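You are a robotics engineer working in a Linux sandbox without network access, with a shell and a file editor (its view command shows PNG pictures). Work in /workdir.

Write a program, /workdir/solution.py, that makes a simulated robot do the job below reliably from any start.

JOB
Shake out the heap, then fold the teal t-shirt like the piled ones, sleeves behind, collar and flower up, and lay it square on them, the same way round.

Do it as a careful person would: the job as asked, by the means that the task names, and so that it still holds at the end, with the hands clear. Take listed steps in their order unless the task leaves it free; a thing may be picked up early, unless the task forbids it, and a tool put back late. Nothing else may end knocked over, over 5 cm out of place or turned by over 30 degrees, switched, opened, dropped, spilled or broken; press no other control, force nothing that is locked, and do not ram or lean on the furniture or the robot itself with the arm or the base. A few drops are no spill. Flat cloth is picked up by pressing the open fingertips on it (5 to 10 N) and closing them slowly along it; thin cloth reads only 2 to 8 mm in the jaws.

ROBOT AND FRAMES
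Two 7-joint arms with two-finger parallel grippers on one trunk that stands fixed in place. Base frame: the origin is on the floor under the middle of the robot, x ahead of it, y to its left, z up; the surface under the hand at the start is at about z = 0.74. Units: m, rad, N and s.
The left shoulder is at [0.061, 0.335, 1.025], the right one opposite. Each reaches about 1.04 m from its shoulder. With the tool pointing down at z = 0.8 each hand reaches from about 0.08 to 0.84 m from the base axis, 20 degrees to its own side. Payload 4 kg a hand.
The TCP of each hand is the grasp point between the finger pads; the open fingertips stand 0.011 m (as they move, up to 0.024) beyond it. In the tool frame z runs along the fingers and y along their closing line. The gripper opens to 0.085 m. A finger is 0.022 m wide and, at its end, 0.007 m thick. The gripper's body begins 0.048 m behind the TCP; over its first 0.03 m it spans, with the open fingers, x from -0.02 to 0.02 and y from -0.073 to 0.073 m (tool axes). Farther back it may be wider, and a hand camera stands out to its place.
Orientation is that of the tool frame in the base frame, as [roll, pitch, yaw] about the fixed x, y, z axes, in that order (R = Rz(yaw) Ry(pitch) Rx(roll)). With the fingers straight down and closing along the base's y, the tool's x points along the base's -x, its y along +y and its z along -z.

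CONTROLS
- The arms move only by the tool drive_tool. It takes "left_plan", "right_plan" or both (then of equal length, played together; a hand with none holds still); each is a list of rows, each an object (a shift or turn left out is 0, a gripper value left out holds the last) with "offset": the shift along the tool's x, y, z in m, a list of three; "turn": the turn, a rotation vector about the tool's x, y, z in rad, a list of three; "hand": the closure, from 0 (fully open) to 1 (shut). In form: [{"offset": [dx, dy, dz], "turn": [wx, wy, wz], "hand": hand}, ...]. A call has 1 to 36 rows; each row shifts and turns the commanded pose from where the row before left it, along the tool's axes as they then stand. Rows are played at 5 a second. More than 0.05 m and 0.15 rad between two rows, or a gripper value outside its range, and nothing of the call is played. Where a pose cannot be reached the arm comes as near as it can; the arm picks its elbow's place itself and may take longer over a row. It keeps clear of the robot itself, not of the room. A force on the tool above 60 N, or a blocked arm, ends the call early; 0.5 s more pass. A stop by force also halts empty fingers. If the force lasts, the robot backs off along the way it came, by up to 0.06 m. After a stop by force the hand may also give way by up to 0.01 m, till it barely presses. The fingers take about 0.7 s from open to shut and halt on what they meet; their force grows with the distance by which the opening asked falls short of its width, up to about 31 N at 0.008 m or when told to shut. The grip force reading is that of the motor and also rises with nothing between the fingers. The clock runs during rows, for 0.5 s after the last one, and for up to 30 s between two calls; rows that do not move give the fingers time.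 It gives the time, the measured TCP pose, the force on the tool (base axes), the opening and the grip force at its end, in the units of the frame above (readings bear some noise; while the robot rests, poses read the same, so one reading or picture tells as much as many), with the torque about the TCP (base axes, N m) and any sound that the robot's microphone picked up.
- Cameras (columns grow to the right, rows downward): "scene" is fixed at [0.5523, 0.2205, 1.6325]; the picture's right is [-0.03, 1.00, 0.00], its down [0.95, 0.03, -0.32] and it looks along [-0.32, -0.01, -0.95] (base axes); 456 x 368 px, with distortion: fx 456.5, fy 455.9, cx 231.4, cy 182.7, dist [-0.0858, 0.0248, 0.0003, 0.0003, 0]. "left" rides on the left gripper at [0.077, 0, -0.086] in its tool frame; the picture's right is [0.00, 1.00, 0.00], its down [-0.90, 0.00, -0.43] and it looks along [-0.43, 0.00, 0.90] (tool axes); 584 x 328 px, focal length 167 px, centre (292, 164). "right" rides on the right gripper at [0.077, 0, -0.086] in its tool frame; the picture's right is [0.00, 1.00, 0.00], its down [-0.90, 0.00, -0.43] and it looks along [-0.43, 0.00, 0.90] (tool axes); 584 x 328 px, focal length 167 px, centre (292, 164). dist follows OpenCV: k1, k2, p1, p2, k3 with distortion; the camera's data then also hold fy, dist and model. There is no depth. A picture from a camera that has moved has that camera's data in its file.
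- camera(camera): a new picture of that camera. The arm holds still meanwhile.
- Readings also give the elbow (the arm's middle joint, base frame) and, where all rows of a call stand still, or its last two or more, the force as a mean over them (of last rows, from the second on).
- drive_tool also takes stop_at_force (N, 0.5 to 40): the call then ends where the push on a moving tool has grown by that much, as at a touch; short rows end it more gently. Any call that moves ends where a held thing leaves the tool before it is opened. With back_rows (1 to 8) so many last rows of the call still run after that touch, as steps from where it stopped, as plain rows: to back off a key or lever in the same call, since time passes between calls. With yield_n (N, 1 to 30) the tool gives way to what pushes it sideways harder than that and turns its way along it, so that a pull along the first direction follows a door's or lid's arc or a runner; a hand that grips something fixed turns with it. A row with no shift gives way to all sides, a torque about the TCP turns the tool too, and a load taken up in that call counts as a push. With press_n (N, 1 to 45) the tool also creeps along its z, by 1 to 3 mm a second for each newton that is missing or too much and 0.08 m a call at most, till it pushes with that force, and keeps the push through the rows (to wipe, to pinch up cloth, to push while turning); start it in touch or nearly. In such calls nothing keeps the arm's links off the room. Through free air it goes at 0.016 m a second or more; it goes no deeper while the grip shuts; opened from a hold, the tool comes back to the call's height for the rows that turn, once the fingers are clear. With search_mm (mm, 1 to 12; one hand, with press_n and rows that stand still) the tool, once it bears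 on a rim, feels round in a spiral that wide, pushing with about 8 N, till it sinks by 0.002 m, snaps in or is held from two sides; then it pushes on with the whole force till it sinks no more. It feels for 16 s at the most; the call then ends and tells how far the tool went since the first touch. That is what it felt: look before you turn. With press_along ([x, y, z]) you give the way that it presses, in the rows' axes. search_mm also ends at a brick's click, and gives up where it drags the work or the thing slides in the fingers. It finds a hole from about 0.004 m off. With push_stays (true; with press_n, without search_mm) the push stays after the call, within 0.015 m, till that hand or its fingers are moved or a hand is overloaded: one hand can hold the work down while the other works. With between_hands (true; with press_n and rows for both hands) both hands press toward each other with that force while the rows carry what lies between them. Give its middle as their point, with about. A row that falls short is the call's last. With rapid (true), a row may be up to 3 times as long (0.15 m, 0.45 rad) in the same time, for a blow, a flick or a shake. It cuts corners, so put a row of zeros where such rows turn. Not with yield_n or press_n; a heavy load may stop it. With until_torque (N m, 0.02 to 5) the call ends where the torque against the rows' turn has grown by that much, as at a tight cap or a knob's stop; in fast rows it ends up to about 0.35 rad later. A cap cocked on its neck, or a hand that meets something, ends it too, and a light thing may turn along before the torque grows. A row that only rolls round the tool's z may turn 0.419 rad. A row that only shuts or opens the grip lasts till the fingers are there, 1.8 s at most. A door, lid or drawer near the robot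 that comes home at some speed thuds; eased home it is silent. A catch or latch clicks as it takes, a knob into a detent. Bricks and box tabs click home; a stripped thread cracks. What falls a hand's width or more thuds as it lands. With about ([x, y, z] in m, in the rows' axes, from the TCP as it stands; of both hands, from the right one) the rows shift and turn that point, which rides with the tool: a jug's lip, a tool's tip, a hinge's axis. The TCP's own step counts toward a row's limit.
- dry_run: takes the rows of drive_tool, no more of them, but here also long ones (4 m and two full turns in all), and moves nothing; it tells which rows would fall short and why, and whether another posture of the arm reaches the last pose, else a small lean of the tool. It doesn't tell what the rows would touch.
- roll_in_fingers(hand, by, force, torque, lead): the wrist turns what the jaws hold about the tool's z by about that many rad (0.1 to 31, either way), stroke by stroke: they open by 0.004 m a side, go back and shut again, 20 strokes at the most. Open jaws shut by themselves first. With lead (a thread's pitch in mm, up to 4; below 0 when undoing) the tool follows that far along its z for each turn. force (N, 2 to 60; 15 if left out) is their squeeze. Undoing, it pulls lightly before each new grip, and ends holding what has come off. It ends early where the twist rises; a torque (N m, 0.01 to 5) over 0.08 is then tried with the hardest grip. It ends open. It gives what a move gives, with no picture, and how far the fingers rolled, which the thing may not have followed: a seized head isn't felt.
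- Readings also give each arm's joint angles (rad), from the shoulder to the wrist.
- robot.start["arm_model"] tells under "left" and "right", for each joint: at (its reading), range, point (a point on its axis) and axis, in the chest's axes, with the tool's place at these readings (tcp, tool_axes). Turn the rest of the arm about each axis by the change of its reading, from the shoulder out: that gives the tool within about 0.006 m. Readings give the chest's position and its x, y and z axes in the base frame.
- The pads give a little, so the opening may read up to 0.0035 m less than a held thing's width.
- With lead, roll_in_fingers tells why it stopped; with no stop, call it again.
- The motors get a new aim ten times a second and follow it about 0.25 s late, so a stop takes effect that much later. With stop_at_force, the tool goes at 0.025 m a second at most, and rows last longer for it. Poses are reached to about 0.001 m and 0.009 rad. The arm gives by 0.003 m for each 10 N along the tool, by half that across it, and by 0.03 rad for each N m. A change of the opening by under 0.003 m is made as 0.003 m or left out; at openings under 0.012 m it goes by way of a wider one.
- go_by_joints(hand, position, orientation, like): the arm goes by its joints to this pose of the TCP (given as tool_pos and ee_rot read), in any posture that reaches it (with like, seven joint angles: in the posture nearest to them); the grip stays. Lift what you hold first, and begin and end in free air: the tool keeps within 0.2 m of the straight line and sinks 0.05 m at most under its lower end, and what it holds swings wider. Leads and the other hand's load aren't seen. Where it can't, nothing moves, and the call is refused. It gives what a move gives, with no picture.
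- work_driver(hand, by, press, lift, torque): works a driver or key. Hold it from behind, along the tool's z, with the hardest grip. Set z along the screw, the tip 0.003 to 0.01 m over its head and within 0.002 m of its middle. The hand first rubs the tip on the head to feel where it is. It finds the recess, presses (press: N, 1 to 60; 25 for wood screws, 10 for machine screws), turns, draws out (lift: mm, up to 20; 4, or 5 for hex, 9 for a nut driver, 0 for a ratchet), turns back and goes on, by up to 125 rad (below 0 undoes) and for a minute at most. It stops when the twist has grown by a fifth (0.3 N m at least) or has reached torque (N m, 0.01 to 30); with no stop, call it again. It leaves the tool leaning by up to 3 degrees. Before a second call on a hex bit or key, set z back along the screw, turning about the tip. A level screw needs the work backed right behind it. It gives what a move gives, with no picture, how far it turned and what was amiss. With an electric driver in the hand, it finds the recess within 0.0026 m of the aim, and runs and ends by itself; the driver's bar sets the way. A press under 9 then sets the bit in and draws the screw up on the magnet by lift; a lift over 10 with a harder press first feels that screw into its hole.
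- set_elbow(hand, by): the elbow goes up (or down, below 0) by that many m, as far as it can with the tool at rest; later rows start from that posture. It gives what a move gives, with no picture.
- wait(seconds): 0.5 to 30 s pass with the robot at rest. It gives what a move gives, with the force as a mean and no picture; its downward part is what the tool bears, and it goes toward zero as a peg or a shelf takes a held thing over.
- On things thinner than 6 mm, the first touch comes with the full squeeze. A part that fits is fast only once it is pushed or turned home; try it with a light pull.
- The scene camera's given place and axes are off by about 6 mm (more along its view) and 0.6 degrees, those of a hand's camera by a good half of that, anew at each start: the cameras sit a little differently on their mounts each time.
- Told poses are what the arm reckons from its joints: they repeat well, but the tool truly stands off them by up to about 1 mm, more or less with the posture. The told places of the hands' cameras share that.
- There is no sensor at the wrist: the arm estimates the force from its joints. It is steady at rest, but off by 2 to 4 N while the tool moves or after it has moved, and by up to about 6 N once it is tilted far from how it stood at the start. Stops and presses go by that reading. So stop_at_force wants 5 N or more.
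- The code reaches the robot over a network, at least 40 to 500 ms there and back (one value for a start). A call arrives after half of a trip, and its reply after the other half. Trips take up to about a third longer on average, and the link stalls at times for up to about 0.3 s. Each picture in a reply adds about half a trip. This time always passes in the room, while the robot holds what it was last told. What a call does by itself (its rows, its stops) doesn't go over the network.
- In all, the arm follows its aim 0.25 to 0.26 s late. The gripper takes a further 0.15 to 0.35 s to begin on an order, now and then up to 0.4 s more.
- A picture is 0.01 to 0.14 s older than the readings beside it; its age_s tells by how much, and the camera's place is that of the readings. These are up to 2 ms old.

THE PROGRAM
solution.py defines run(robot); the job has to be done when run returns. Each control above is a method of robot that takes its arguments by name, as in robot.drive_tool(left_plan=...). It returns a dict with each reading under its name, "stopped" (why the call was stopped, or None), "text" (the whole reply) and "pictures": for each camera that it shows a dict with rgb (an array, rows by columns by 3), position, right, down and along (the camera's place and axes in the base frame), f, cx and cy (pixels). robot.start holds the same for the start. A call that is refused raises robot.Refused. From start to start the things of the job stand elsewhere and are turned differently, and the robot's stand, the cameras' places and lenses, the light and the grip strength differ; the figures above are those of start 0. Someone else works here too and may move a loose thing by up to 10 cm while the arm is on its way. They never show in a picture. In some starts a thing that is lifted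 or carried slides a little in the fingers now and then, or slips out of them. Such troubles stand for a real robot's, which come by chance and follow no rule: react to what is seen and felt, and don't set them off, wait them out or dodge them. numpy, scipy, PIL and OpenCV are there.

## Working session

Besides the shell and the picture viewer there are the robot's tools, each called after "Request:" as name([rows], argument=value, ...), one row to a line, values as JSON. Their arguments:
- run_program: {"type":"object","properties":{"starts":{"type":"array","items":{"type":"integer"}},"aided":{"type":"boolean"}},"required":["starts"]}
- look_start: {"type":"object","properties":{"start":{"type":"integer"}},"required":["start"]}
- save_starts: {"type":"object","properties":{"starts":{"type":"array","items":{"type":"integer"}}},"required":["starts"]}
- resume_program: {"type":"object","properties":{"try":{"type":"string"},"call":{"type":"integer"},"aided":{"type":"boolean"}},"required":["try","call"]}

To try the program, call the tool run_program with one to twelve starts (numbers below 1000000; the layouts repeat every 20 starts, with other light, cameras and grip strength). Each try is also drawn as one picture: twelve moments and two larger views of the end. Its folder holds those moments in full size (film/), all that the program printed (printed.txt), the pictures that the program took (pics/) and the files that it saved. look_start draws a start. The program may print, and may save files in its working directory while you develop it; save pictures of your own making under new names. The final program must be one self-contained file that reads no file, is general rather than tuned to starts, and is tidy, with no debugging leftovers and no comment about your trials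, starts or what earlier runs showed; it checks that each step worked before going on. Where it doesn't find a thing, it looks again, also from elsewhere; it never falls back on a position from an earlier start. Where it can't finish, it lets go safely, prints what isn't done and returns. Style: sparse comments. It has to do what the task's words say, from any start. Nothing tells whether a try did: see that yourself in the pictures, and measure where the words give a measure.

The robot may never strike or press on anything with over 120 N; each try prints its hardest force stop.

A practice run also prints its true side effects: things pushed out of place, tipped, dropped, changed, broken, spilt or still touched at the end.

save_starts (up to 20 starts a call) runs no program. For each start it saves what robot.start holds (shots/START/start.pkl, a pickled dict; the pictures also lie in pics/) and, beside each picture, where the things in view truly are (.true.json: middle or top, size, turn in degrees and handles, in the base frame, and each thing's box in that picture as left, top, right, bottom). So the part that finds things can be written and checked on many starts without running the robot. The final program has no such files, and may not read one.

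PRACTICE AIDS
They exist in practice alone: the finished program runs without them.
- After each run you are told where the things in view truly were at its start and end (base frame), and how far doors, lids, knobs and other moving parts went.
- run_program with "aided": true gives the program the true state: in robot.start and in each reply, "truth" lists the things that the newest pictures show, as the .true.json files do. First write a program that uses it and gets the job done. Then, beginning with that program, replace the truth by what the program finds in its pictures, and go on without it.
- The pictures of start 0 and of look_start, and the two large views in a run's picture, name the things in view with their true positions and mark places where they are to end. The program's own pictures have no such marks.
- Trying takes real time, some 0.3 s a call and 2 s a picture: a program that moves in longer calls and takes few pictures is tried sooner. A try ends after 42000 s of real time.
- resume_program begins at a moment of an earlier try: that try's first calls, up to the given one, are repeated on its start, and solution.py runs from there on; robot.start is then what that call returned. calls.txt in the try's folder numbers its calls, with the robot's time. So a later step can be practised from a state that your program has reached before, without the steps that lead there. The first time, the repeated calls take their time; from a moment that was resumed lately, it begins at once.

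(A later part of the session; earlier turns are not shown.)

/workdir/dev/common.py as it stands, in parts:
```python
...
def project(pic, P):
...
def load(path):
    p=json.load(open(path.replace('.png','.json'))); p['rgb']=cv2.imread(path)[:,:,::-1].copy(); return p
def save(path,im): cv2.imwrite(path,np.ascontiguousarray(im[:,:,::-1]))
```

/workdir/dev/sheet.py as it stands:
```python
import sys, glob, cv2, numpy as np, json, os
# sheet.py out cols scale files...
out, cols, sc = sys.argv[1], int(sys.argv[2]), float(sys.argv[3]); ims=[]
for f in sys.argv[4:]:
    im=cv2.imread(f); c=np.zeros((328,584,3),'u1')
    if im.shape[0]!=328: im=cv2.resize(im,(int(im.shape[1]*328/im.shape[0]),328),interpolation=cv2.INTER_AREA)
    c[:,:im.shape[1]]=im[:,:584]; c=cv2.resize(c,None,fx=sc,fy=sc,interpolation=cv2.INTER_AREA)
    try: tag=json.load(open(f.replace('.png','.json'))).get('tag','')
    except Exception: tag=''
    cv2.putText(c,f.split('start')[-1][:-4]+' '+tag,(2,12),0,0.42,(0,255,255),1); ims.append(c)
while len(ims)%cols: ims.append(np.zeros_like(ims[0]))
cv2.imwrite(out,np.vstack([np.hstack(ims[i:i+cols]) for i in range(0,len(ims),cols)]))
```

View /tmp/a.png

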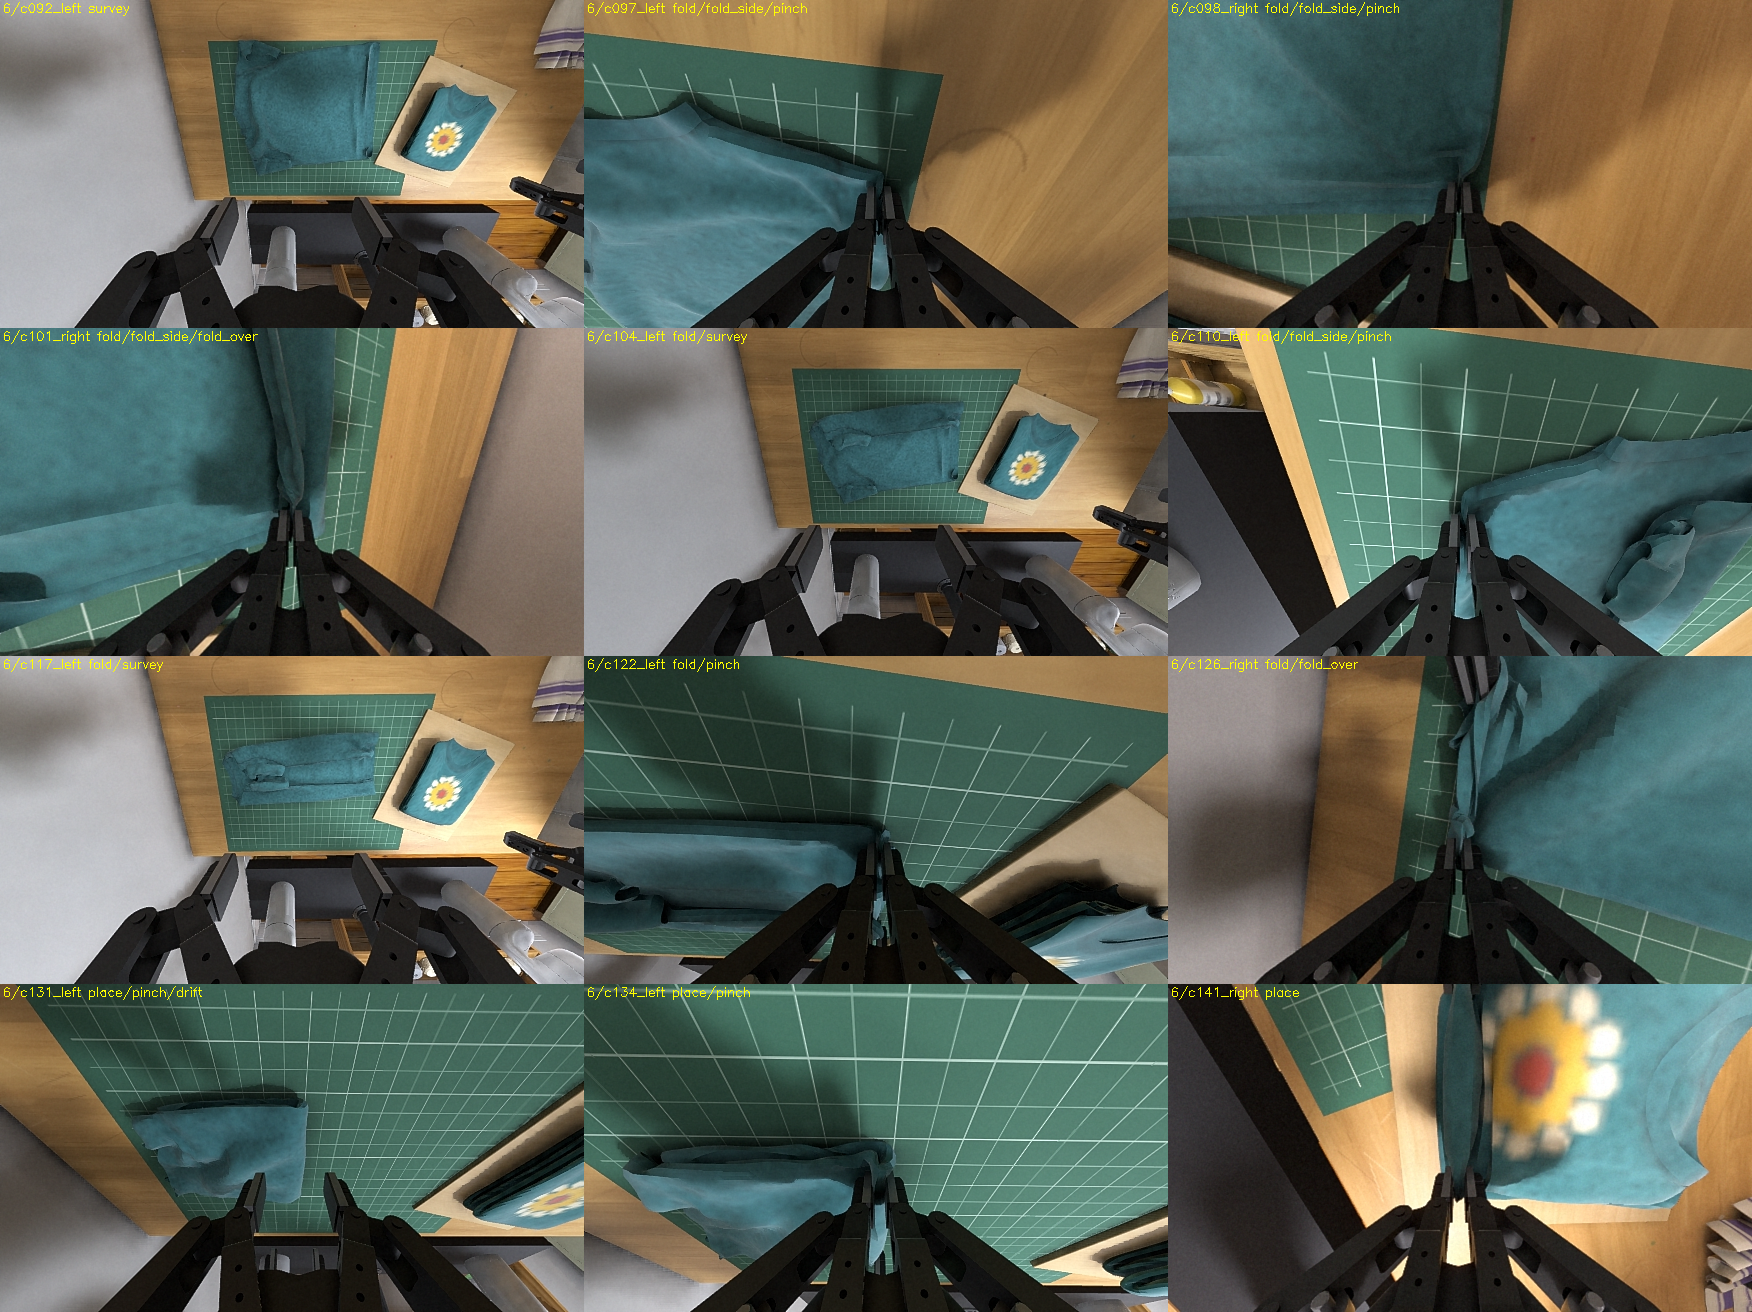

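View /tmp/b.png

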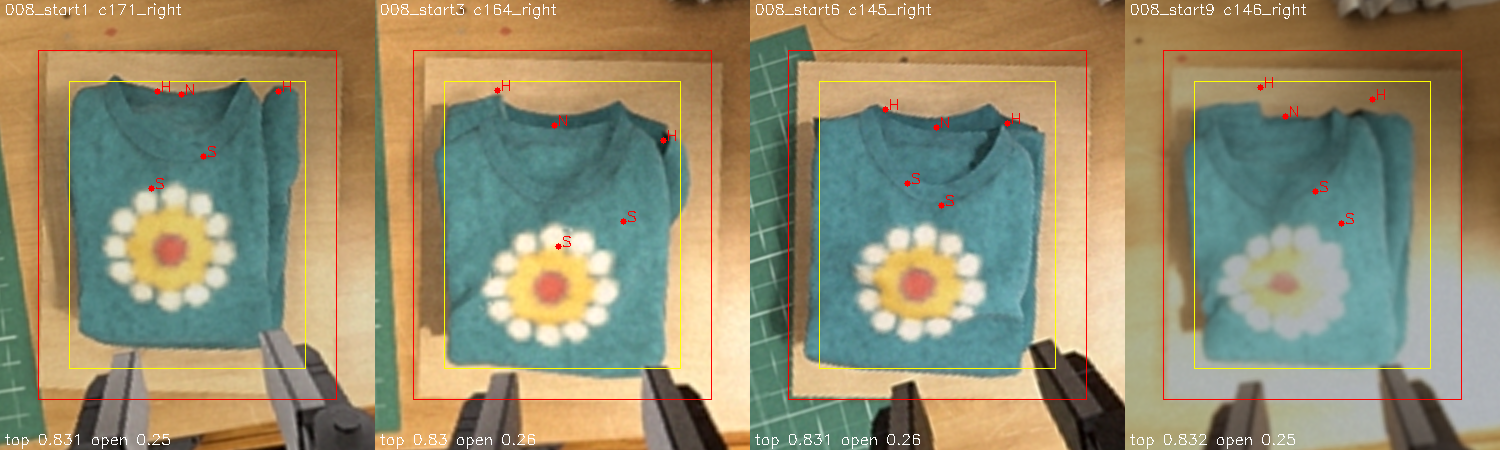

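```bash
cd /workdir; ls runs/008_start6/film; python3 - <<'E'
import cv2,glob,numpy as np
for d in (1,3,6,9):
    fs=sorted(glob.glob(f'runs/008_start{d}/film/*')); print([ (f.split('/')[-1],cv2.imread(f).shape) for f in fs[-3:]])
print(cv2.imread('runs/008_start6/film.png').shape)
E
```

```text
00_0s.png
01_23s.png
02_62s.png
03_83s.png
04_101s.png
05_119s.png
06_142s.png
07_157s.png
08_179s.png
09_211s.png
10_257s.png
11_277s.png
[('09_247s.png', (400, 640, 3)), ('10_281s.png', (400, 640, 3)), ('11_317s.png', (400, 640, 3))]
[('09_283s.png', (400, 640, 3)), ('10_330s.png', (400, 640, 3)), ('11_376s.png', (400, 640, 3))]
[('09_211s.png', (400, 640, 3)), ('10_257s.png', (400, 640, 3)), ('11_277s.png', (400, 640, 3))]
[('09_248s.png', (400, 640, 3)), ('10_276s.png', (400, 640, 3)), ('11_319s.png', (400, 640, 3))]
(1000, 1280, 3)
```

View /workdir/runs/008_start6/film.png

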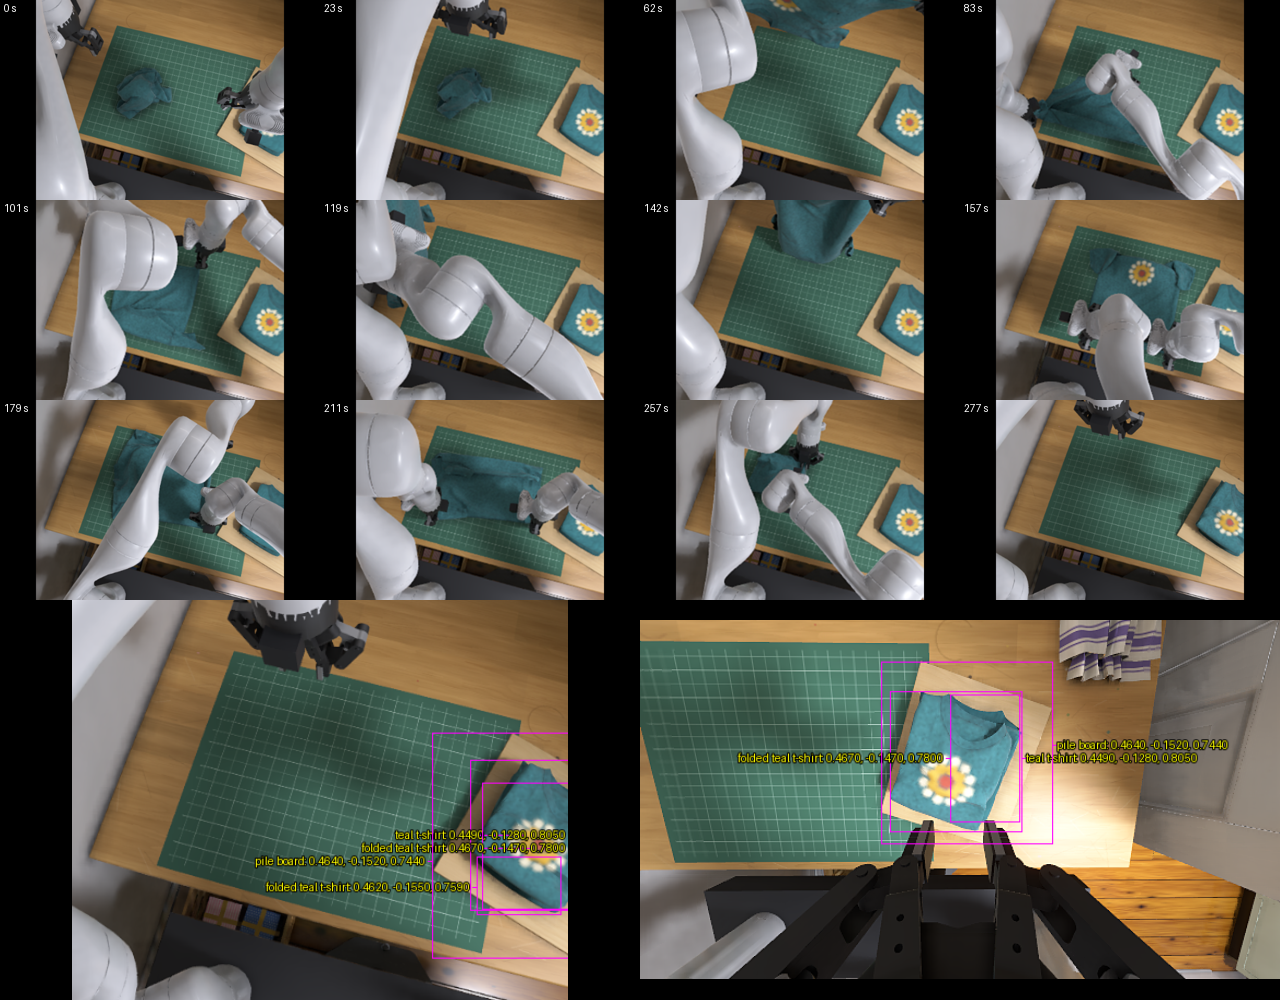

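```bash
cd /workdir; python3 - <<'E'
import json,glob
for d in (1,3,6,9):
    f=sorted(glob.glob(f'runs/008_start{d}/c*_right.json'))[-1]
    p=json.load(open(f)); print(f)
    for t in p['truth']:
        if 'shirt' in t['name'] or 'board' in t['name']: print('  ',{k:v for k,v in t.items() if k not in('box','boxes')})
E
cat runs/008_start6/printed.txt | head -30
```

```text
runs/008_start1/c171_right.json
   {'name': 'teal t-shirt', 'centre': [0.42, -0.239, 0.806], 'corners': [[0.535, -0.177, 0.787], [0.343, -0.152, 0.81], [0.319, -0.3, 0.801], [0.505, -0.356, 0.796]], 'top_z': 0.831, 'own_corners': [[0.529, -0.24, 0.792], [0.514, -0.336, 0.798], [0.453, -0.223, 0.818], [0.472, -0.268, 0.802]], 'lies_open': 0.25, 'neck': [0.524, -0.259, 0.795]}
   {'name': 'folded teal t-shirt', 'centre': [0.42, -0.247, 0.78], 'size': [0.189, 0.229, 0.021], 'yaw': -99.0, 'tilt': 0, 'foot_top_z': [0.77, 0.791]}
   {'name': 'folded teal t-shirt', 'centre': [0.417, -0.26, 0.759], 'size': [0.189, 0.229, 0.021], 'yaw': -102.0, 'tilt': 0, 'foot_top_z': [0.747, 0.771]}
   {'name': 'pile board', 'centre': [0.418, -0.252, 0.744], 'size': [0.28, 0.32, 0.009], 'yaw': -101.0, 'tilt': 0, 'foot_top_z': [0.74, 0.749]}
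runs/008_start3/c164_right.json
   {'name': 'teal t-shirt', 'centre': [0.396, -0.245, 0.806], 'corners': [[0.523, -0.16, 0.794], [0.315, -0.156, 0.811], [0.301, -0.321, 0.809], [0.474, -0.351, 0.802]], 'top_z': 0.83, 'own_corners': [[0.529, -0.205, 0.802], [0.482, -0.335, 0.802], [0.402, -0.247, 0.812], [0.419, -0.3, 0.819]], 'lies_open': 0.26, 'neck': [0.499, -0.249, 0.798]}
   {'name': 'folded teal t-shirt', 'centre': [0.419, -0.251, 0.78], 'size': [0.189, 0.229, 0.021], 'yaw': -93.0, 'tilt': 0, 'foot_top_z': [0.77, 0.791]}
   {'name': 'folded teal t-shirt', 'centre': [0.418, -0.263, 0.759], 'size': [0.189, 0.229, 0.021], 'yaw': -96.0, 'tilt': 0, 'foot_top_z': [0.747, 0.771]}
   {'name': 'pile board', 'centre': [0.418, -0.256, 0.744], 'size': [0.28, 0.32, 0.009], 'yaw': -95.0, 'tilt': 0, 'foot_top_z': [0.74, 0.749]}
runs/008_start6/c145_right.json
   {'name': 'teal t-shirt', 'centre': [0.449, -0.128, 0.805], 'corners': [[0.581, -0.078, 0.807], [0.396, -0.016, 0.809], [0.334, -0.173, 0.813], [0.515, -0.256, 0.801]], 'top_z': 0.831, 'own_corners': [[0.568, -0.134, 0.8], [0.528, -0.224, 0.799], [0.481, -0.155, 0.804], [0.506, -0.134, 0.807]], 'lies_open': 0.26, 'neck': [0.542, -0.169, 0.803]}
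   {'name': 'folded teal t-shirt', 'centre': [0.467, -0.147, 0.78], 'size': [0.189, 0.229, 0.021], 'yaw': -107.0, 'tilt': 0, 'foot_top_z': [0.77, 0.791]}
   {'name': 'folded teal t-shirt', 'centre': [0.462, -0.155, 0.759], 'size': [0.189, 0.229, 0.021], 'yaw': -109.0, 'tilt': 0, 'foot_top_z': [0.747, 0.771]}
   {'name': 'pile board', 'centre': [0.464, -0.152, 0.744], 'size': [0.28, 0.32, 0.009], 'yaw': -108.0, 'tilt': 0, 'foot_top_z': [0.74, 0.749]}
runs/008_start9/c146_right.json
   {'name': 'teal t-shirt', 'centre': [0.41, -0.299, 0.805], 'corners': [[0.535, -0.224, 0.792], [0.332, -0.214, 0.808], [0.314, -0.367, 0.809], [0.498, -0.403, 0.808]], 'top_z': 0.832, 'own_corners': [[0.539, -0.28, 0.792], [0.519, -0.368, 0.802], [0.451, -0.314, 0.805], [0.423, -0.331, 0.817]], 'lies_open': 0.25, 'neck': [0.514, -0.297, 0.802]}
   {'name': 'folded teal t-shirt', 'centre': [0.425, -0.308, 0.78], 'size': [0.189, 0.229, 0.021], 'yaw': -97.0, 'tilt': 0, 'foot_top_z': [0.77, 0.791]}
   {'name': 'folded teal t-shirt', 'centre': [0.423, -0.322, 0.759], 'size': [0.189, 0.229, 0.021], 'yaw': -99.0, 'tilt': 0, 'foot_top_z': [0.747, 0.771]}
   {'name': 'pile board', 'centre': [0.424, -0.313, 0.744], 'size': [0.28, 0.32, 0.009], 'yaw': -98.0, 'tilt': 0, 'foot_top_z': [0.74, 0.749]}
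```

```bash
cd /workdir; python3 dev/sheet.py /tmp/a.png 2 1.6 $(for d in 1 3 6 9; do ls runs/008_start$d/c*_left.png | tail -1; done)
```

```text
(no output)
```

View /tmp/a.png

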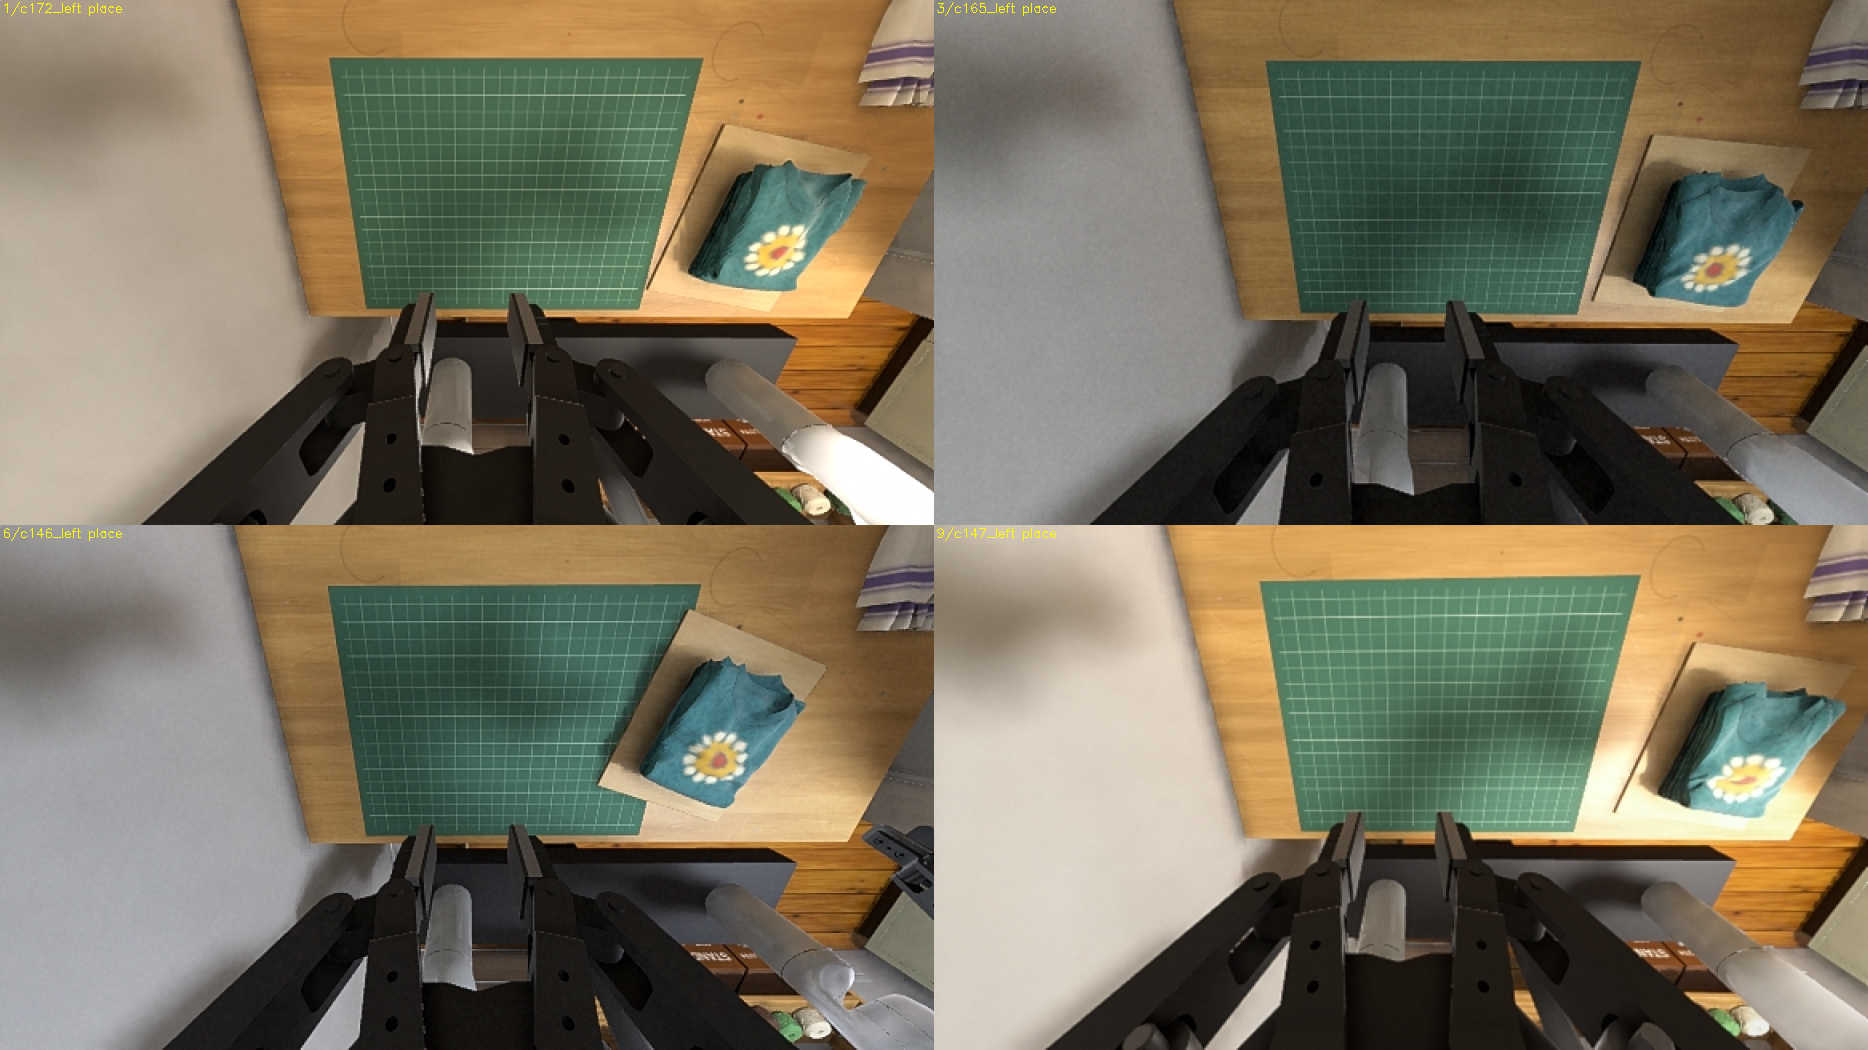

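```bash
cd /workdir; for d in 0 1 3 6 7 9; do grep -B1 -E "^# body" runs/008_start$d/log.txt | grep -v '^--' | paste - - | awk -v d=$d '{printf "%s c%03d ", d, $1; for(i=1;i<=NF;i++) if($i=="body") {for(j=i+1;j<=NF;j++) printf "%s ", $j}; print ""}'; done; grep -h -B9 -A3 "blocked" runs/008_start{0,7}/log.txt | cut -c1-330
```

```text
0 c028 0.844 0.374 0.308 213.0 [0.481, 0.38] True 
0 c042 0.968 0.309 0.324 185.5 [0.581, 0.291] False 
0 c061 0.968 0.321 0.416 97.23 [0.531, 0.082] True 
0 c096 0.978 0.319 0.272 166.5 [0.51, 0.174] True 
0 c115 0.978 0.305 0.391 87.0 [0.527, 0.075] True 
0 c129 0.977 0.316 0.377 2.0 [0.274, 0.204] True 
0 c148 0.957 0.311 0.422 96.73 [0.525, 0.07] False 
1 c030 0.819 0.323 0.249 148.0 [0.421, 0.113] True 
1 c043 0.843 0.343 0.278 167.0 [0.543, 0.191] False 
1 c056 0.988 0.325 0.322 175.0 [0.59, 0.201] False 
1 c076 0.979 0.323 0.428 99.23 [0.535, 0.005] True 
1 c095 0.967 0.321 0.354 1.0 [0.295, 0.13] True 
1 c115 0.973 0.318 0.401 100.23 [0.523, 0.003] False 
3 c028 0.727 0.29 0.22 144.5 [0.395, 0.089] True 
3 c040 0.892 0.369 0.401 157.0 [0.589, 0.069] False 
3 c054 0.982 0.32 0.29 179.5 [0.543, 0.198] False 
3 c073 0.973 0.321 0.431 97.73 [0.544, 0.008] True 
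3 c093 0.981 0.323 0.338 -1.0 [0.279, 0.122] True 
3 c112 0.979 0.32 0.423 99.73 [0.537, 0.005] False 
6 c028 0.823 0.323 0.251 193.5 [0.5, 0.393] True 
6 c040 0.972 0.31 0.313 190.0 [0.564, 0.306] False 
6 c059 0.985 0.32 0.426 96.23 [0.53, 0.076] True 
6 c073 0.986 0.319 0.343 2.0 [0.267, 0.203] True 
6 c092 0.988 0.319 0.416 95.73 [0.529, 0.054] False 
7 c028 0.904 0.328 0.272 145.5 [0.44, 0.142] True 
7 c047 0.861 0.377 0.345 84.0 [0.534, -0.005] False 
7 c077 0.857 0.407 0.297 206.5 [0.511, 0.338] True 
7 c089 0.97 0.318 0.336 173.0 [0.604, 0.201] False 
7 c108 0.975 0.33 0.437 96.23 [0.536, 0.004] True 
7 c125 0.985 0.318 0.347 1.0 [0.279, 0.116] True 
7 c144 0.982 0.323 0.413 98.73 [0.534, 0.01] False 
9 c028 0.848 0.342 0.292 194.5 [0.545, 0.298] False 
9 c041 0.981 0.315 0.323 177.5 [0.599, 0.224] False 
9 c060 0.984 0.318 0.425 96.73 [0.546, 0.021] True 
9 c075 0.984 0.314 0.346 -1.5 [0.282, 0.129] True 
9 c094 0.986 0.314 0.401 98.73 [0.536, 0.021] False 
72 t=161.2 rt=3223 [lay_by_hem/pinch] camera right own=[[0.376, 0.073, 0.745], [0.682, 0.106, 0.751], [0.655, 0.426, 0.741], [0.318, 0.345, 0.741]] neck=[0.503, 0.47, 0.744] open=0.87 top=0.772
73 t=167.0 rt=3341 [lay_by_hem/spread] drive_tool left_plan=11 right_plan=11 rapid=True
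      l p=[0.599, 0.382, 1.173] err=[-1, 1, -7],0.01 F=[0.5, 2.4, -3.3] w=0.0041 g=30.9 q=[-0.5, 0.7, -1.2, 0.7, 0.8, 1.9, 1.3] e=[0.3, 0.46, 1.34]
      r p=[0.6, 0.139, 1.174] err=[0, 0, -6],0.00 F=[0.7, -0.4, 1.0] w=0.0036 g=30.1 q=[1.1, 0.7, 1.0, 0.8, -0.8, 1.3, -2.0] e=[0.2, -0.09, 1.34]
74 t=167.0 rt=3348 [lay_by_hem/spread] camera scene own=[[0.597, 0.405, 1.152], [0.603, 0.128, 1.147], [0.62, 0.133, 0.824], [0.606, 0.433, 0.829]] neck=[0.579, 0.247, 0.762] open=0.14 top=1.177
75 t=169.9 rt=3398 [lay_by_hem/spread/stretch] drive_tool left_plan=30 right_plan=30 stop_at_force=5 STOP stopped in row 8 (left hand): the force on the tool changed by as much as was asked; the commanded pose now li
      l p=[0.6, 0.408, 1.172] err=[0, -122, -8],0.09 F=[0.6, -1.7, -1.1] w=0.0041 g=30.5 q=[-0.5, 0.7, -1.2, 0.7, 0.8, 1.9, 1.4] e=[0.29, 0.48, 1.35]
      r p=[0.599, 0.114, 1.174] err=[-1, 124, -6],0.18 F=[-0.4, 3.5, 0.1] w=0.0036 g=31.0 q=[1.1, 0.7, 1.0, 0.8, -0.8, 1.4, -1.9] e=[0.2, -0.1, 1.34]
# stretched 0.242 0.277
76 t=173.1 rt=3476 [lay_by_hem/spread] drive_tool left_plan=18 right_plan=18 rapid=True STOP stopped in row 12 (left hand): the arm was blocked (upper arm on something outside); the commanded pose is now || the left upper arm leant on something, up to 32 N | stops so far: 1
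      l p=[0.591, 0.347, 0.972] err=[291, 0, 197],0.13 F=[2.2, 1.5, -1.3] w=0.0041 g=30.5 q=[-0.6, 0.8, -1.2, 1.4, 0.8, 1.3, 1.0] e=[0.3, 0.52, 1.32]
      r p=[0.588, 0.07, 0.971] err=[289, 1, 196],0.30 F=[-0.2, 0.1, -0.3] w=0.0036 g=30.9 q=[1.1, 0.8, 1.0, 1.2, -0.8, 1.2, -1.8] e=[0.21, -0.05, 1.31]
77 t=173.1 rt=3490 [lay_by_hem/spread] camera scene own=[[0.59, 0.371, 0.951], [0.589, 0.053, 0.95], [0.789, 0.046, 0.741], [0.77, 0.385, 0.741]] neck=[0.639, 0.193, 0.742] open=0.38 top=0.973
--
56 t=129.6 rt=3067 [shake_out/pinch] drive_tool right_plan=8
      r p=[0.499, 0.095, 0.765] err=[0, -4, -1],0.01 F=[0.3, -1.7, 0.7] w=0.0027 g=43.9 q=[1.0, 1.0, 0.6, 1.2, -0.6, 1.1, 1.1] e=[0.25, -0.02, 1.23]
57 t=132.7 rt=3194 [shake_out/spread] drive_tool left_plan=7 right_plan=7 rapid=True
      l p=[0.599, 0.482, 1.18] err=[-1, 2, 0],0.01 F=[1.0, -0.6, -1.9] w=0.0039 g=43.5 q=[-0.1, 0.5, 0.4, 0.7, -0.2, 1.7, -1.2] e=[0.27, 0.36, 1.39]
      r p=[0.601, 0.039, 1.18] err=[1, -1, 0],0.02 F=[-0.9, 1.3, -0.9] w=0.0027 g=43.9 q=[0.9, 0.6, 0.7, 0.7, -0.5, 1.5, 1.2] e=[0.22, -0.15, 1.37]
58 t=136.0 rt=3390 [shake_out/spread/stretch] drive_tool left_plan=17 right_plan=17 stop_at_force=5 STOP stopped in row 13 (right hand): the force on the tool changed by as much as was asked; the commanded pose now 
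      l p=[0.6, 0.53, 1.18] err=[0, -30, 0],0.02 F=[0.2, -4.0, -2.1] w=0.0039 g=44.0 q=[-0.2, 0.5, 0.4, 0.8, -0.2, 1.7, -1.1] e=[0.27, 0.37, 1.39]
      r p=[0.6, -0.01, 1.179] err=[0, 30, -1],0.03 F=[-0.9, 2.9, 0.1] w=0.0027 g=44.1 q=[0.8, 0.6, 0.7, 0.8, -0.4, 1.6, 1.2] e=[0.23, -0.16, 1.37]
# stretched 0.44 0.522
59 t=139.0 rt=3497 [shake_out/spread] drive_tool left_plan=18 right_plan=18 rapid=True STOP stopped in row 12 (left hand): the arm was blocked; the commanded pose is now the measured one || the left forearm leant on something, up to 44 N | stops so far: 1
      l p=[0.587, 0.522, 0.97] err=[287, 0, 195],0.16 F=[0.5, -1.9, -1.9] w=0.0039 g=43.8 q=[-0.1, 0.6, 0.4, 1.4, -0.3, 1.1, -1.0] e=[0.28, 0.37, 1.38]
      r p=[0.584, -0.001, 0.965] err=[284, -1, 190],0.25 F=[-0.2, 0.6, -4.2] w=0.0027 g=43.5 q=[0.9, 0.7, 0.6, 1.3, -0.4, 1.1, 1.3] e=[0.23, -0.13, 1.35]
# setback a move was stopped
```

```bash
cd /workdir; cat dev/kin.py; python3 - <<'E'
import pickle
s=pickle.load(open('shots/0/start.pkl','rb'))
print(s['arm_model']['left'])
E
```

```text
import numpy as np, pickle
from scipy.spatial.transform import Rotation as Rot
M=pickle.load(open('/workdir/shots/0/start.pkl','rb'))['arm_model']; CH=np.array([0,0,1.0246])
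def rot(a,t):
    K=np.array([[0,-a[2],a[1]],[a[2],0,-a[0]],[-a[1],a[0],0]]); return np.eye(3)+np.sin(t)*K+(1-np.cos(t))*K@K
AX={h:np.array(M[h]['axis'])/np.linalg.norm(M[h]['axis'],axis=1)[:,None] for h in M}; PT={h:np.array(M[h]['point']) for h in M}
LIM=np.array(M['left']['range'])
def fk(h,q):
    m=M[h]; R=np.eye(3); t=np.zeros(3); A=[]; P=[]
    for i in range(7):
        A.append(R@AX[h][i]); P.append(R@PT[h][i]+t+CH); r=rot(AX[h][i],q[i]-m['at'][i]); t=t+R@(PT[h][i]-r@PT[h][i]); R=R@r
    p=R@m['tcp']+t+CH; A=np.array(A); P=np.array(P)
    return p,R@np.array(m['tool_axes']).T,np.vstack([np.cross(A,p-P).T,A.T]),P
def err(p,R,tp,tR): return np.r_[tp-p,Rot.from_matrix(tR@R.T).as_rotvec()]
def solve(h,q,tp,tR,it=6,W=np.ones(7),lam=1e-4):
    q=np.array(q,float)
    for _ in range(it):
        p,R,J,P=fk(h,q); e=err(p,R,tp,tR)
        if np.abs(e).max()<2e-4: break
        dq=(W[:,None]*J.T)@np.linalg.solve((J*W)@J.T+lam*np.eye(6),e); q=np.clip(q+dq*min(1,0.3/np.abs(dq).max()),LIM[:,0],LIM[:,1])
    return q
def with_elbow(h,q,tp,tR,e):
    from scipy.optimize import least_squares
    def f(x):
        p,R,J,P=fk(h,x); return np.r_[err(p,R,tp,tR)*[500,500,500,100,100,100],(P[3]-e)/0.004,(x-q)/0.04]
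    return least_squares(f,q).x
{'at': [0.11816, 0.15341, 0.64368, 1.49679, -0.09215, 1.52175, -2.61712], 'range': [[-3.05433, 3.05433], [-2.19911, 2.19911], [-3.05433, 3.05433], [0.03491, 2.53073], [-3.05433, 3.05433], [-2.04204, 2.04204], [-3.05433, 3.05433]], 'point': [[0.06, 0.33, -0.1284], [0.0606, 0.3353, 0.0], [0.0933, 0.3379, 0.2079], [0.1284, 0.3286, 0.4152], [0.3117, 0.4273, 0.4045], [0.4034, 0.4801, 0.3993], [0.4036, 0.4799, 0.2319]], 'axis': [[0.0, 0.0, -1.0], [0.118, 0.993, 0.0], [0.1517, -0.018, 0.9883], [-0.4946, 0.8643, 0.0917], [0.8647, 0.5, -0.0488], [-0.5006, 0.8657, -0.0002], [0.0003, 0.0, -1.0]], 'slides': [False, False, False, False, False, False, False], 'tcp': [0.4036, 0.4799, 0.0898], 'tool_axes': [[-1.0, 0.0002, -0.0003], [0.0002, 1.0, 0.0], [0.0003, 0.0, -1.0]]}
```

```bash
cd /workdir; python3 - <<'E'
import json,glob,numpy as np,sys
sys.path.insert(0,'dev')
from common import *
rows=[]
G=np.array([[x,0.62,z] for x in np.arange(0.2,0.85,0.05) for z in np.arange(1.1,1.4,0.05)])
for f in glob.glob('runs/*/c*_*.json')+glob.glob('shots/*/pics/*.json')+glob.glob('runs/*/pics/*.json'):
    if 'true' in f: continue
    try: p=json.load(open(f))
    except Exception: continue
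    if 'position' not in p or 'f' not in p: continue
    u,v=project(p,G); W,H=(456,368) if 'scene' in f else (584,328)
    n=((u>0)&(u<W)&(v>0)&(v<H)).sum()
    rows.append((n,f,np.round(p['position'],2).tolist()))
rows.sort(reverse=True)
seen=set()
for r in rows:
    k=(tuple(r[2]))
    if k in seen: continue
    seen.add(k)
    if len(seen)<40: print(r)
E
```

```text
(np.int64(43), 'runs/005_start3/pics/041_left.json', [0.46, 0.4, 1.25])
(np.int64(42), 'runs/005_start7/pics/041_left.json', [0.46, 0.39, 1.26])
(np.int64(39), 'runs/005_start7/pics/057_left.json', [0.54, 0.38, 1.32])
(np.int64(39), 'runs/005_start3/pics/057_left.json', [0.54, 0.36, 1.33])
(np.int64(36), 'runs/008_start0/pics/167_right.json', [0.41, 0.42, 1.24])
(np.int64(35), 'runs/008_start1/pics/132_right.json', [0.41, 0.4, 1.25])
(np.int64(35), 'runs/008_start1/pics/088_right.json', [0.4, 0.4, 1.24])
(np.int64(35), 'runs/008_start0/pics/070_right.json', [0.4, 0.42, 1.24])
(np.int64(33), 'runs/008_start9/pics/109_right.json', [0.4, 0.4, 1.25])
(np.int64(33), 'runs/008_start9/pics/070_right.json', [0.39, 0.4, 1.25])
(np.int64(33), 'runs/008_start6/pics/104_right.json', [0.39, 0.42, 1.24])
(np.int64(32), 'runs/008_start7/pics/125_right.json', [0.39, 0.4, 1.24])
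(np.int64(31), 'runs/003_start0/pics/010_left.json', [0.39, 0.25, 1.34])
(np.int64(29), 'runs/008_start0/pics/132_right.json', [0.57, 0.42, 1.13])
(np.int64(28), 'runs/008_start7/pics/053_right.json', [0.59, 0.43, 1.13])
(np.int64(13), 'runs/003_start0/pics/016_right.json', [0.5, -0.21, 1.1])
(np.int64(11), 'runs/005_start9/pics/014_right.json', [0.58, -0.3, 1.03])
(np.int64(10), 'shots/2/pics/000_scene.json', [0.17, 0.2, 1.64])
(np.int64(8), 'shots/9/pics/000_left.json', [0.32, 0.48, 1.2])
(np.int64(8), 'shots/2/pics/000_left.json', [0.32, 0.49, 1.2])
(np.int64(8), 'shots/14/pics/000_scene.json', [0.2, 0.17, 1.66])
(np.int64(8), 'shots/0/pics/000_left.json', [0.33, 0.48, 1.2])
(np.int64(7), 'shots/9/pics/000_scene.json', [0.36, 0.17, 1.69])
(np.int64(7), 'shots/8/pics/000_left.json', [0.3, 0.5, 1.2])
(np.int64(7), 'shots/10/pics/000_left.json', [0.31, 0.5, 1.2])
(np.int64(6), 'shots/3/pics/000_left.json', [0.32, 0.47, 1.2])
(np.int64(5), 'shots/7/pics/000_left.json', [0.36, 0.45, 1.2])
(np.int64(5), 'shots/19/pics/000_left.json', [0.33, 0.48, 1.18])
(np.int64(5), 'runs/008_start9/pics/172_left.json', [0.54, 0.28, 1.25])
(np.int64(5), 'runs/008_start9/pics/141_left.json', [0.53, 0.29, 1.26])
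(np.int64(4), 'shots/15/pics/000_scene.json', [0.54, 0.19, 1.63])
(np.int64(4), 'shots/14/pics/000_left.json', [0.34, 0.47, 1.19])
(np.int64(4), 'shots/12/pics/000_left.json', [0.38, 0.55, 1.17])
(np.int64(4), 'runs/008_start6/pics/168_left.json', [0.54, 0.29, 1.25])
(np.int64(4), 'runs/008_start6/pics/137_left.json', [0.54, 0.29, 1.26])
(np.int64(4), 'runs/008_start1/pics/152_left.json', [0.53, 0.29, 1.25])
(np.int64(3), 'shots/6/pics/000_left.json', [0.34, 0.47, 1.17])
(np.int64(3), 'shots/19/pics/000_scene.json', [0.32, 0.23, 1.65])
(np.int64(3), 'shots/11/pics/000_scene.json', [0.59, 0.17, 1.62])
```

```bash
cd /workdir; python3 dev/sheet.py /tmp/a.png 3 1.0 runs/005_start3/pics/041_left.png runs/005_start7/pics/041_left.png runs/005_start7/pics/057_left.png runs/005_start3/pics/057_left.png runs/008_start0/pics/167_right.png runs/008_start1/pics/132_right.png runs/003_start0/pics/010_left.png runs/008_start0/pics/132_right.png runs/003_start0/pics/016_right.png runs/005_start9/pics/014_right.png shots/2/pics/000_scene.png shots/9/pics/000_left.png
```

```text
(no output)
```

View /tmp/a.png

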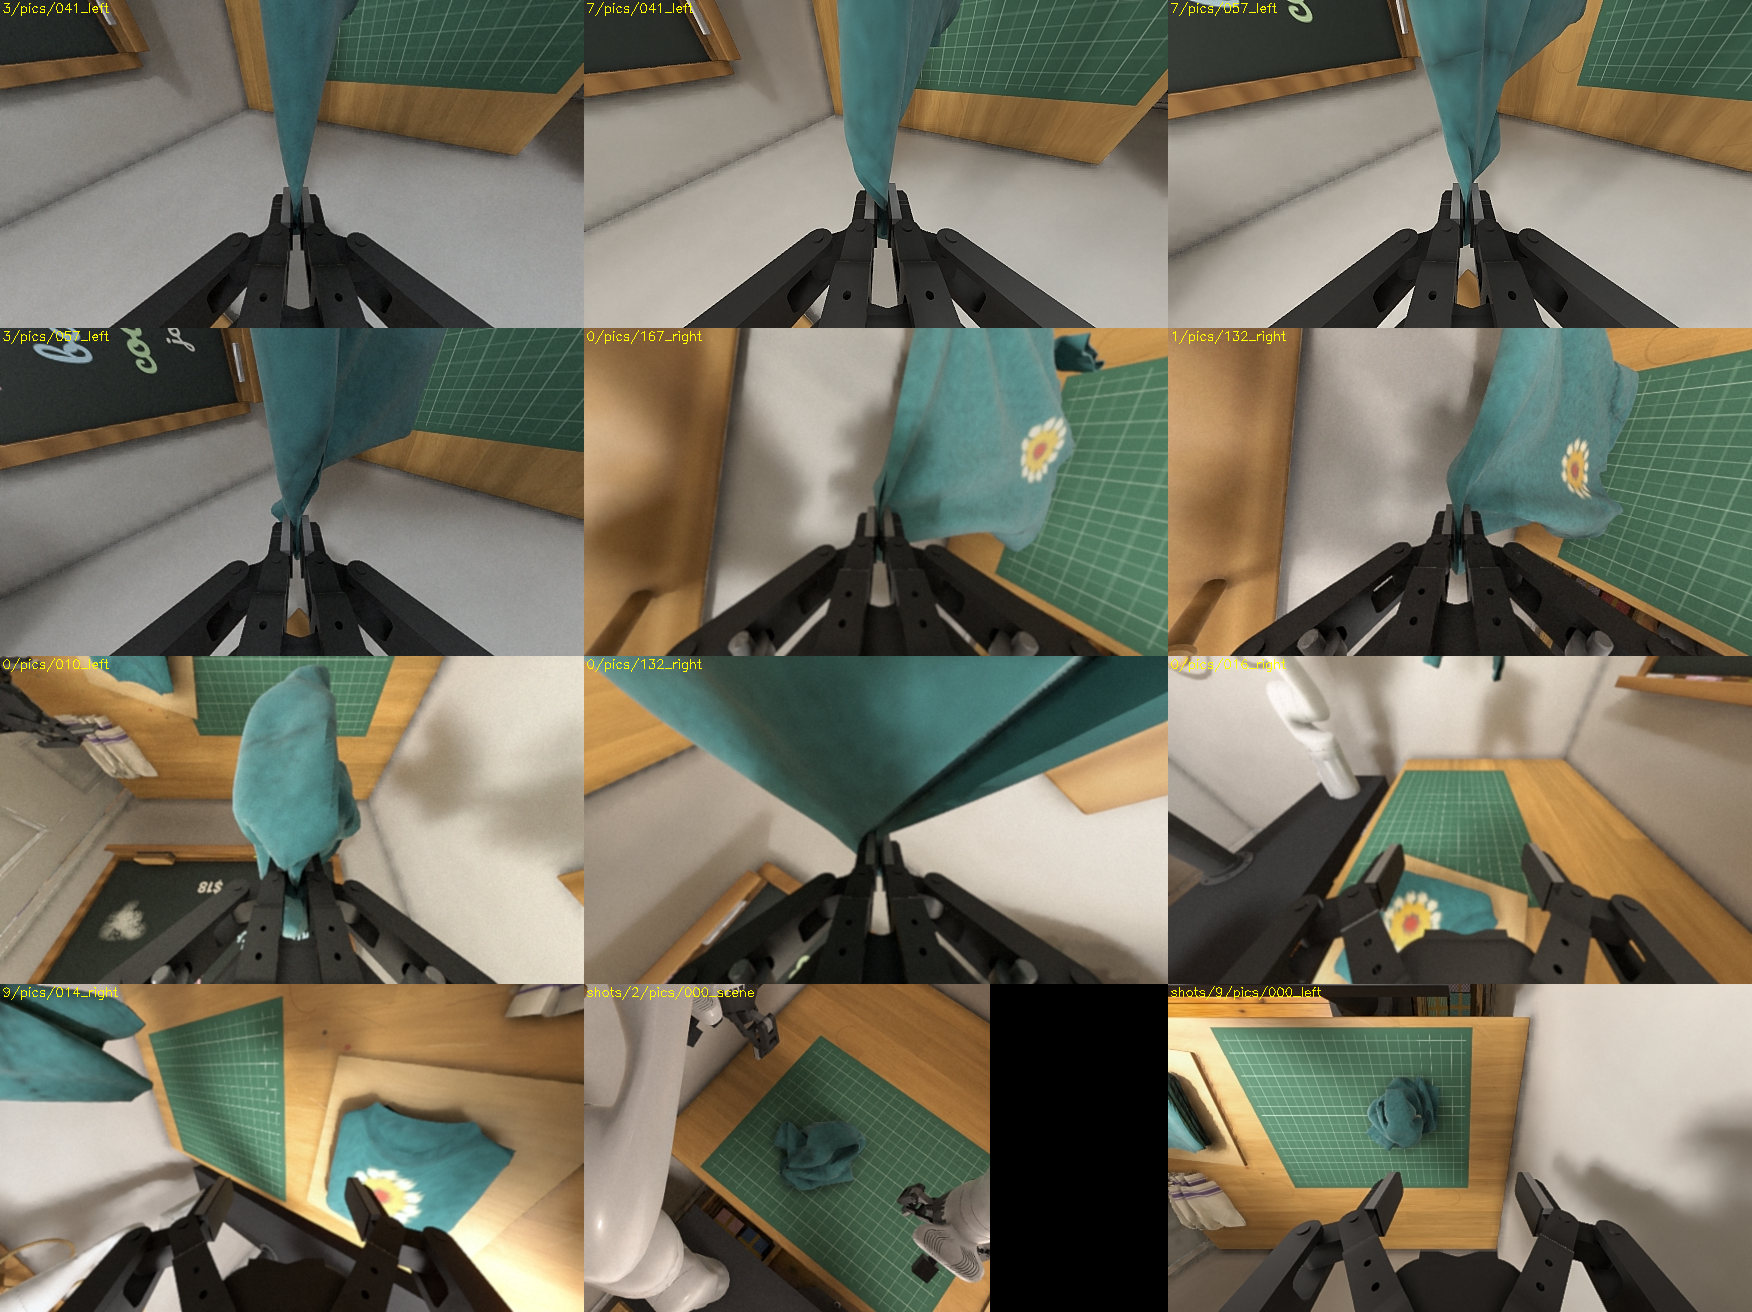

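```bash
cd /workdir; python3 - <<'E'
import json,glob,numpy as np,sys
sys.path.insert(0,'dev')
from common import *
fs=['runs/008_start0/pics/167_right.png','runs/008_start1/pics/132_right.png','runs/008_start6/c053_right.png','runs/008_start6/c086_right.png','runs/008_start0/pics/132_right.png','runs/003_start0/pics/010_left.png','runs/008_start7/pics/053_right.png','runs/005_start7/pics/057_left.png']
ims=[]
for f in fs:
    p=load(f); res=0.002
    Z,X=np.meshgrid(np.arange(1.5,0.9,-res),np.arange(0.0,0.95,res),indexing='ij')
    u,v=project(p,np.dstack([X,np.full_like(X,0.64),Z]))
    im=cv2.remap(p['rgb'],u.astype('f4'),v.astype('f4'),cv2.INTER_CUBIC)
    for z in np.arange(1.0,1.5,0.1): r=int((1.5-z)/res); im[r,::4]=(255,0,0); cv2.putText(im,f'{z:.1f}',(0,r),0,0.4,(255,255,0))
    for x in np.arange(0.1,0.95,0.1): c=int(x/res); im[::4,c]=(255,0,0); cv2.putText(im,f'{x:.1f}',(c,12),0,0.4,(255,255,0))
    cv2.putText(im,str(np.round(p['position'],2)),(30,40),0,0.5,(255,255,255))
    ims.append(im)
save('/tmp/a.png',np.vstack([np.hstack(ims[i:i+4]) for i in (0,4)]))
E
```

```text
(no output)
```

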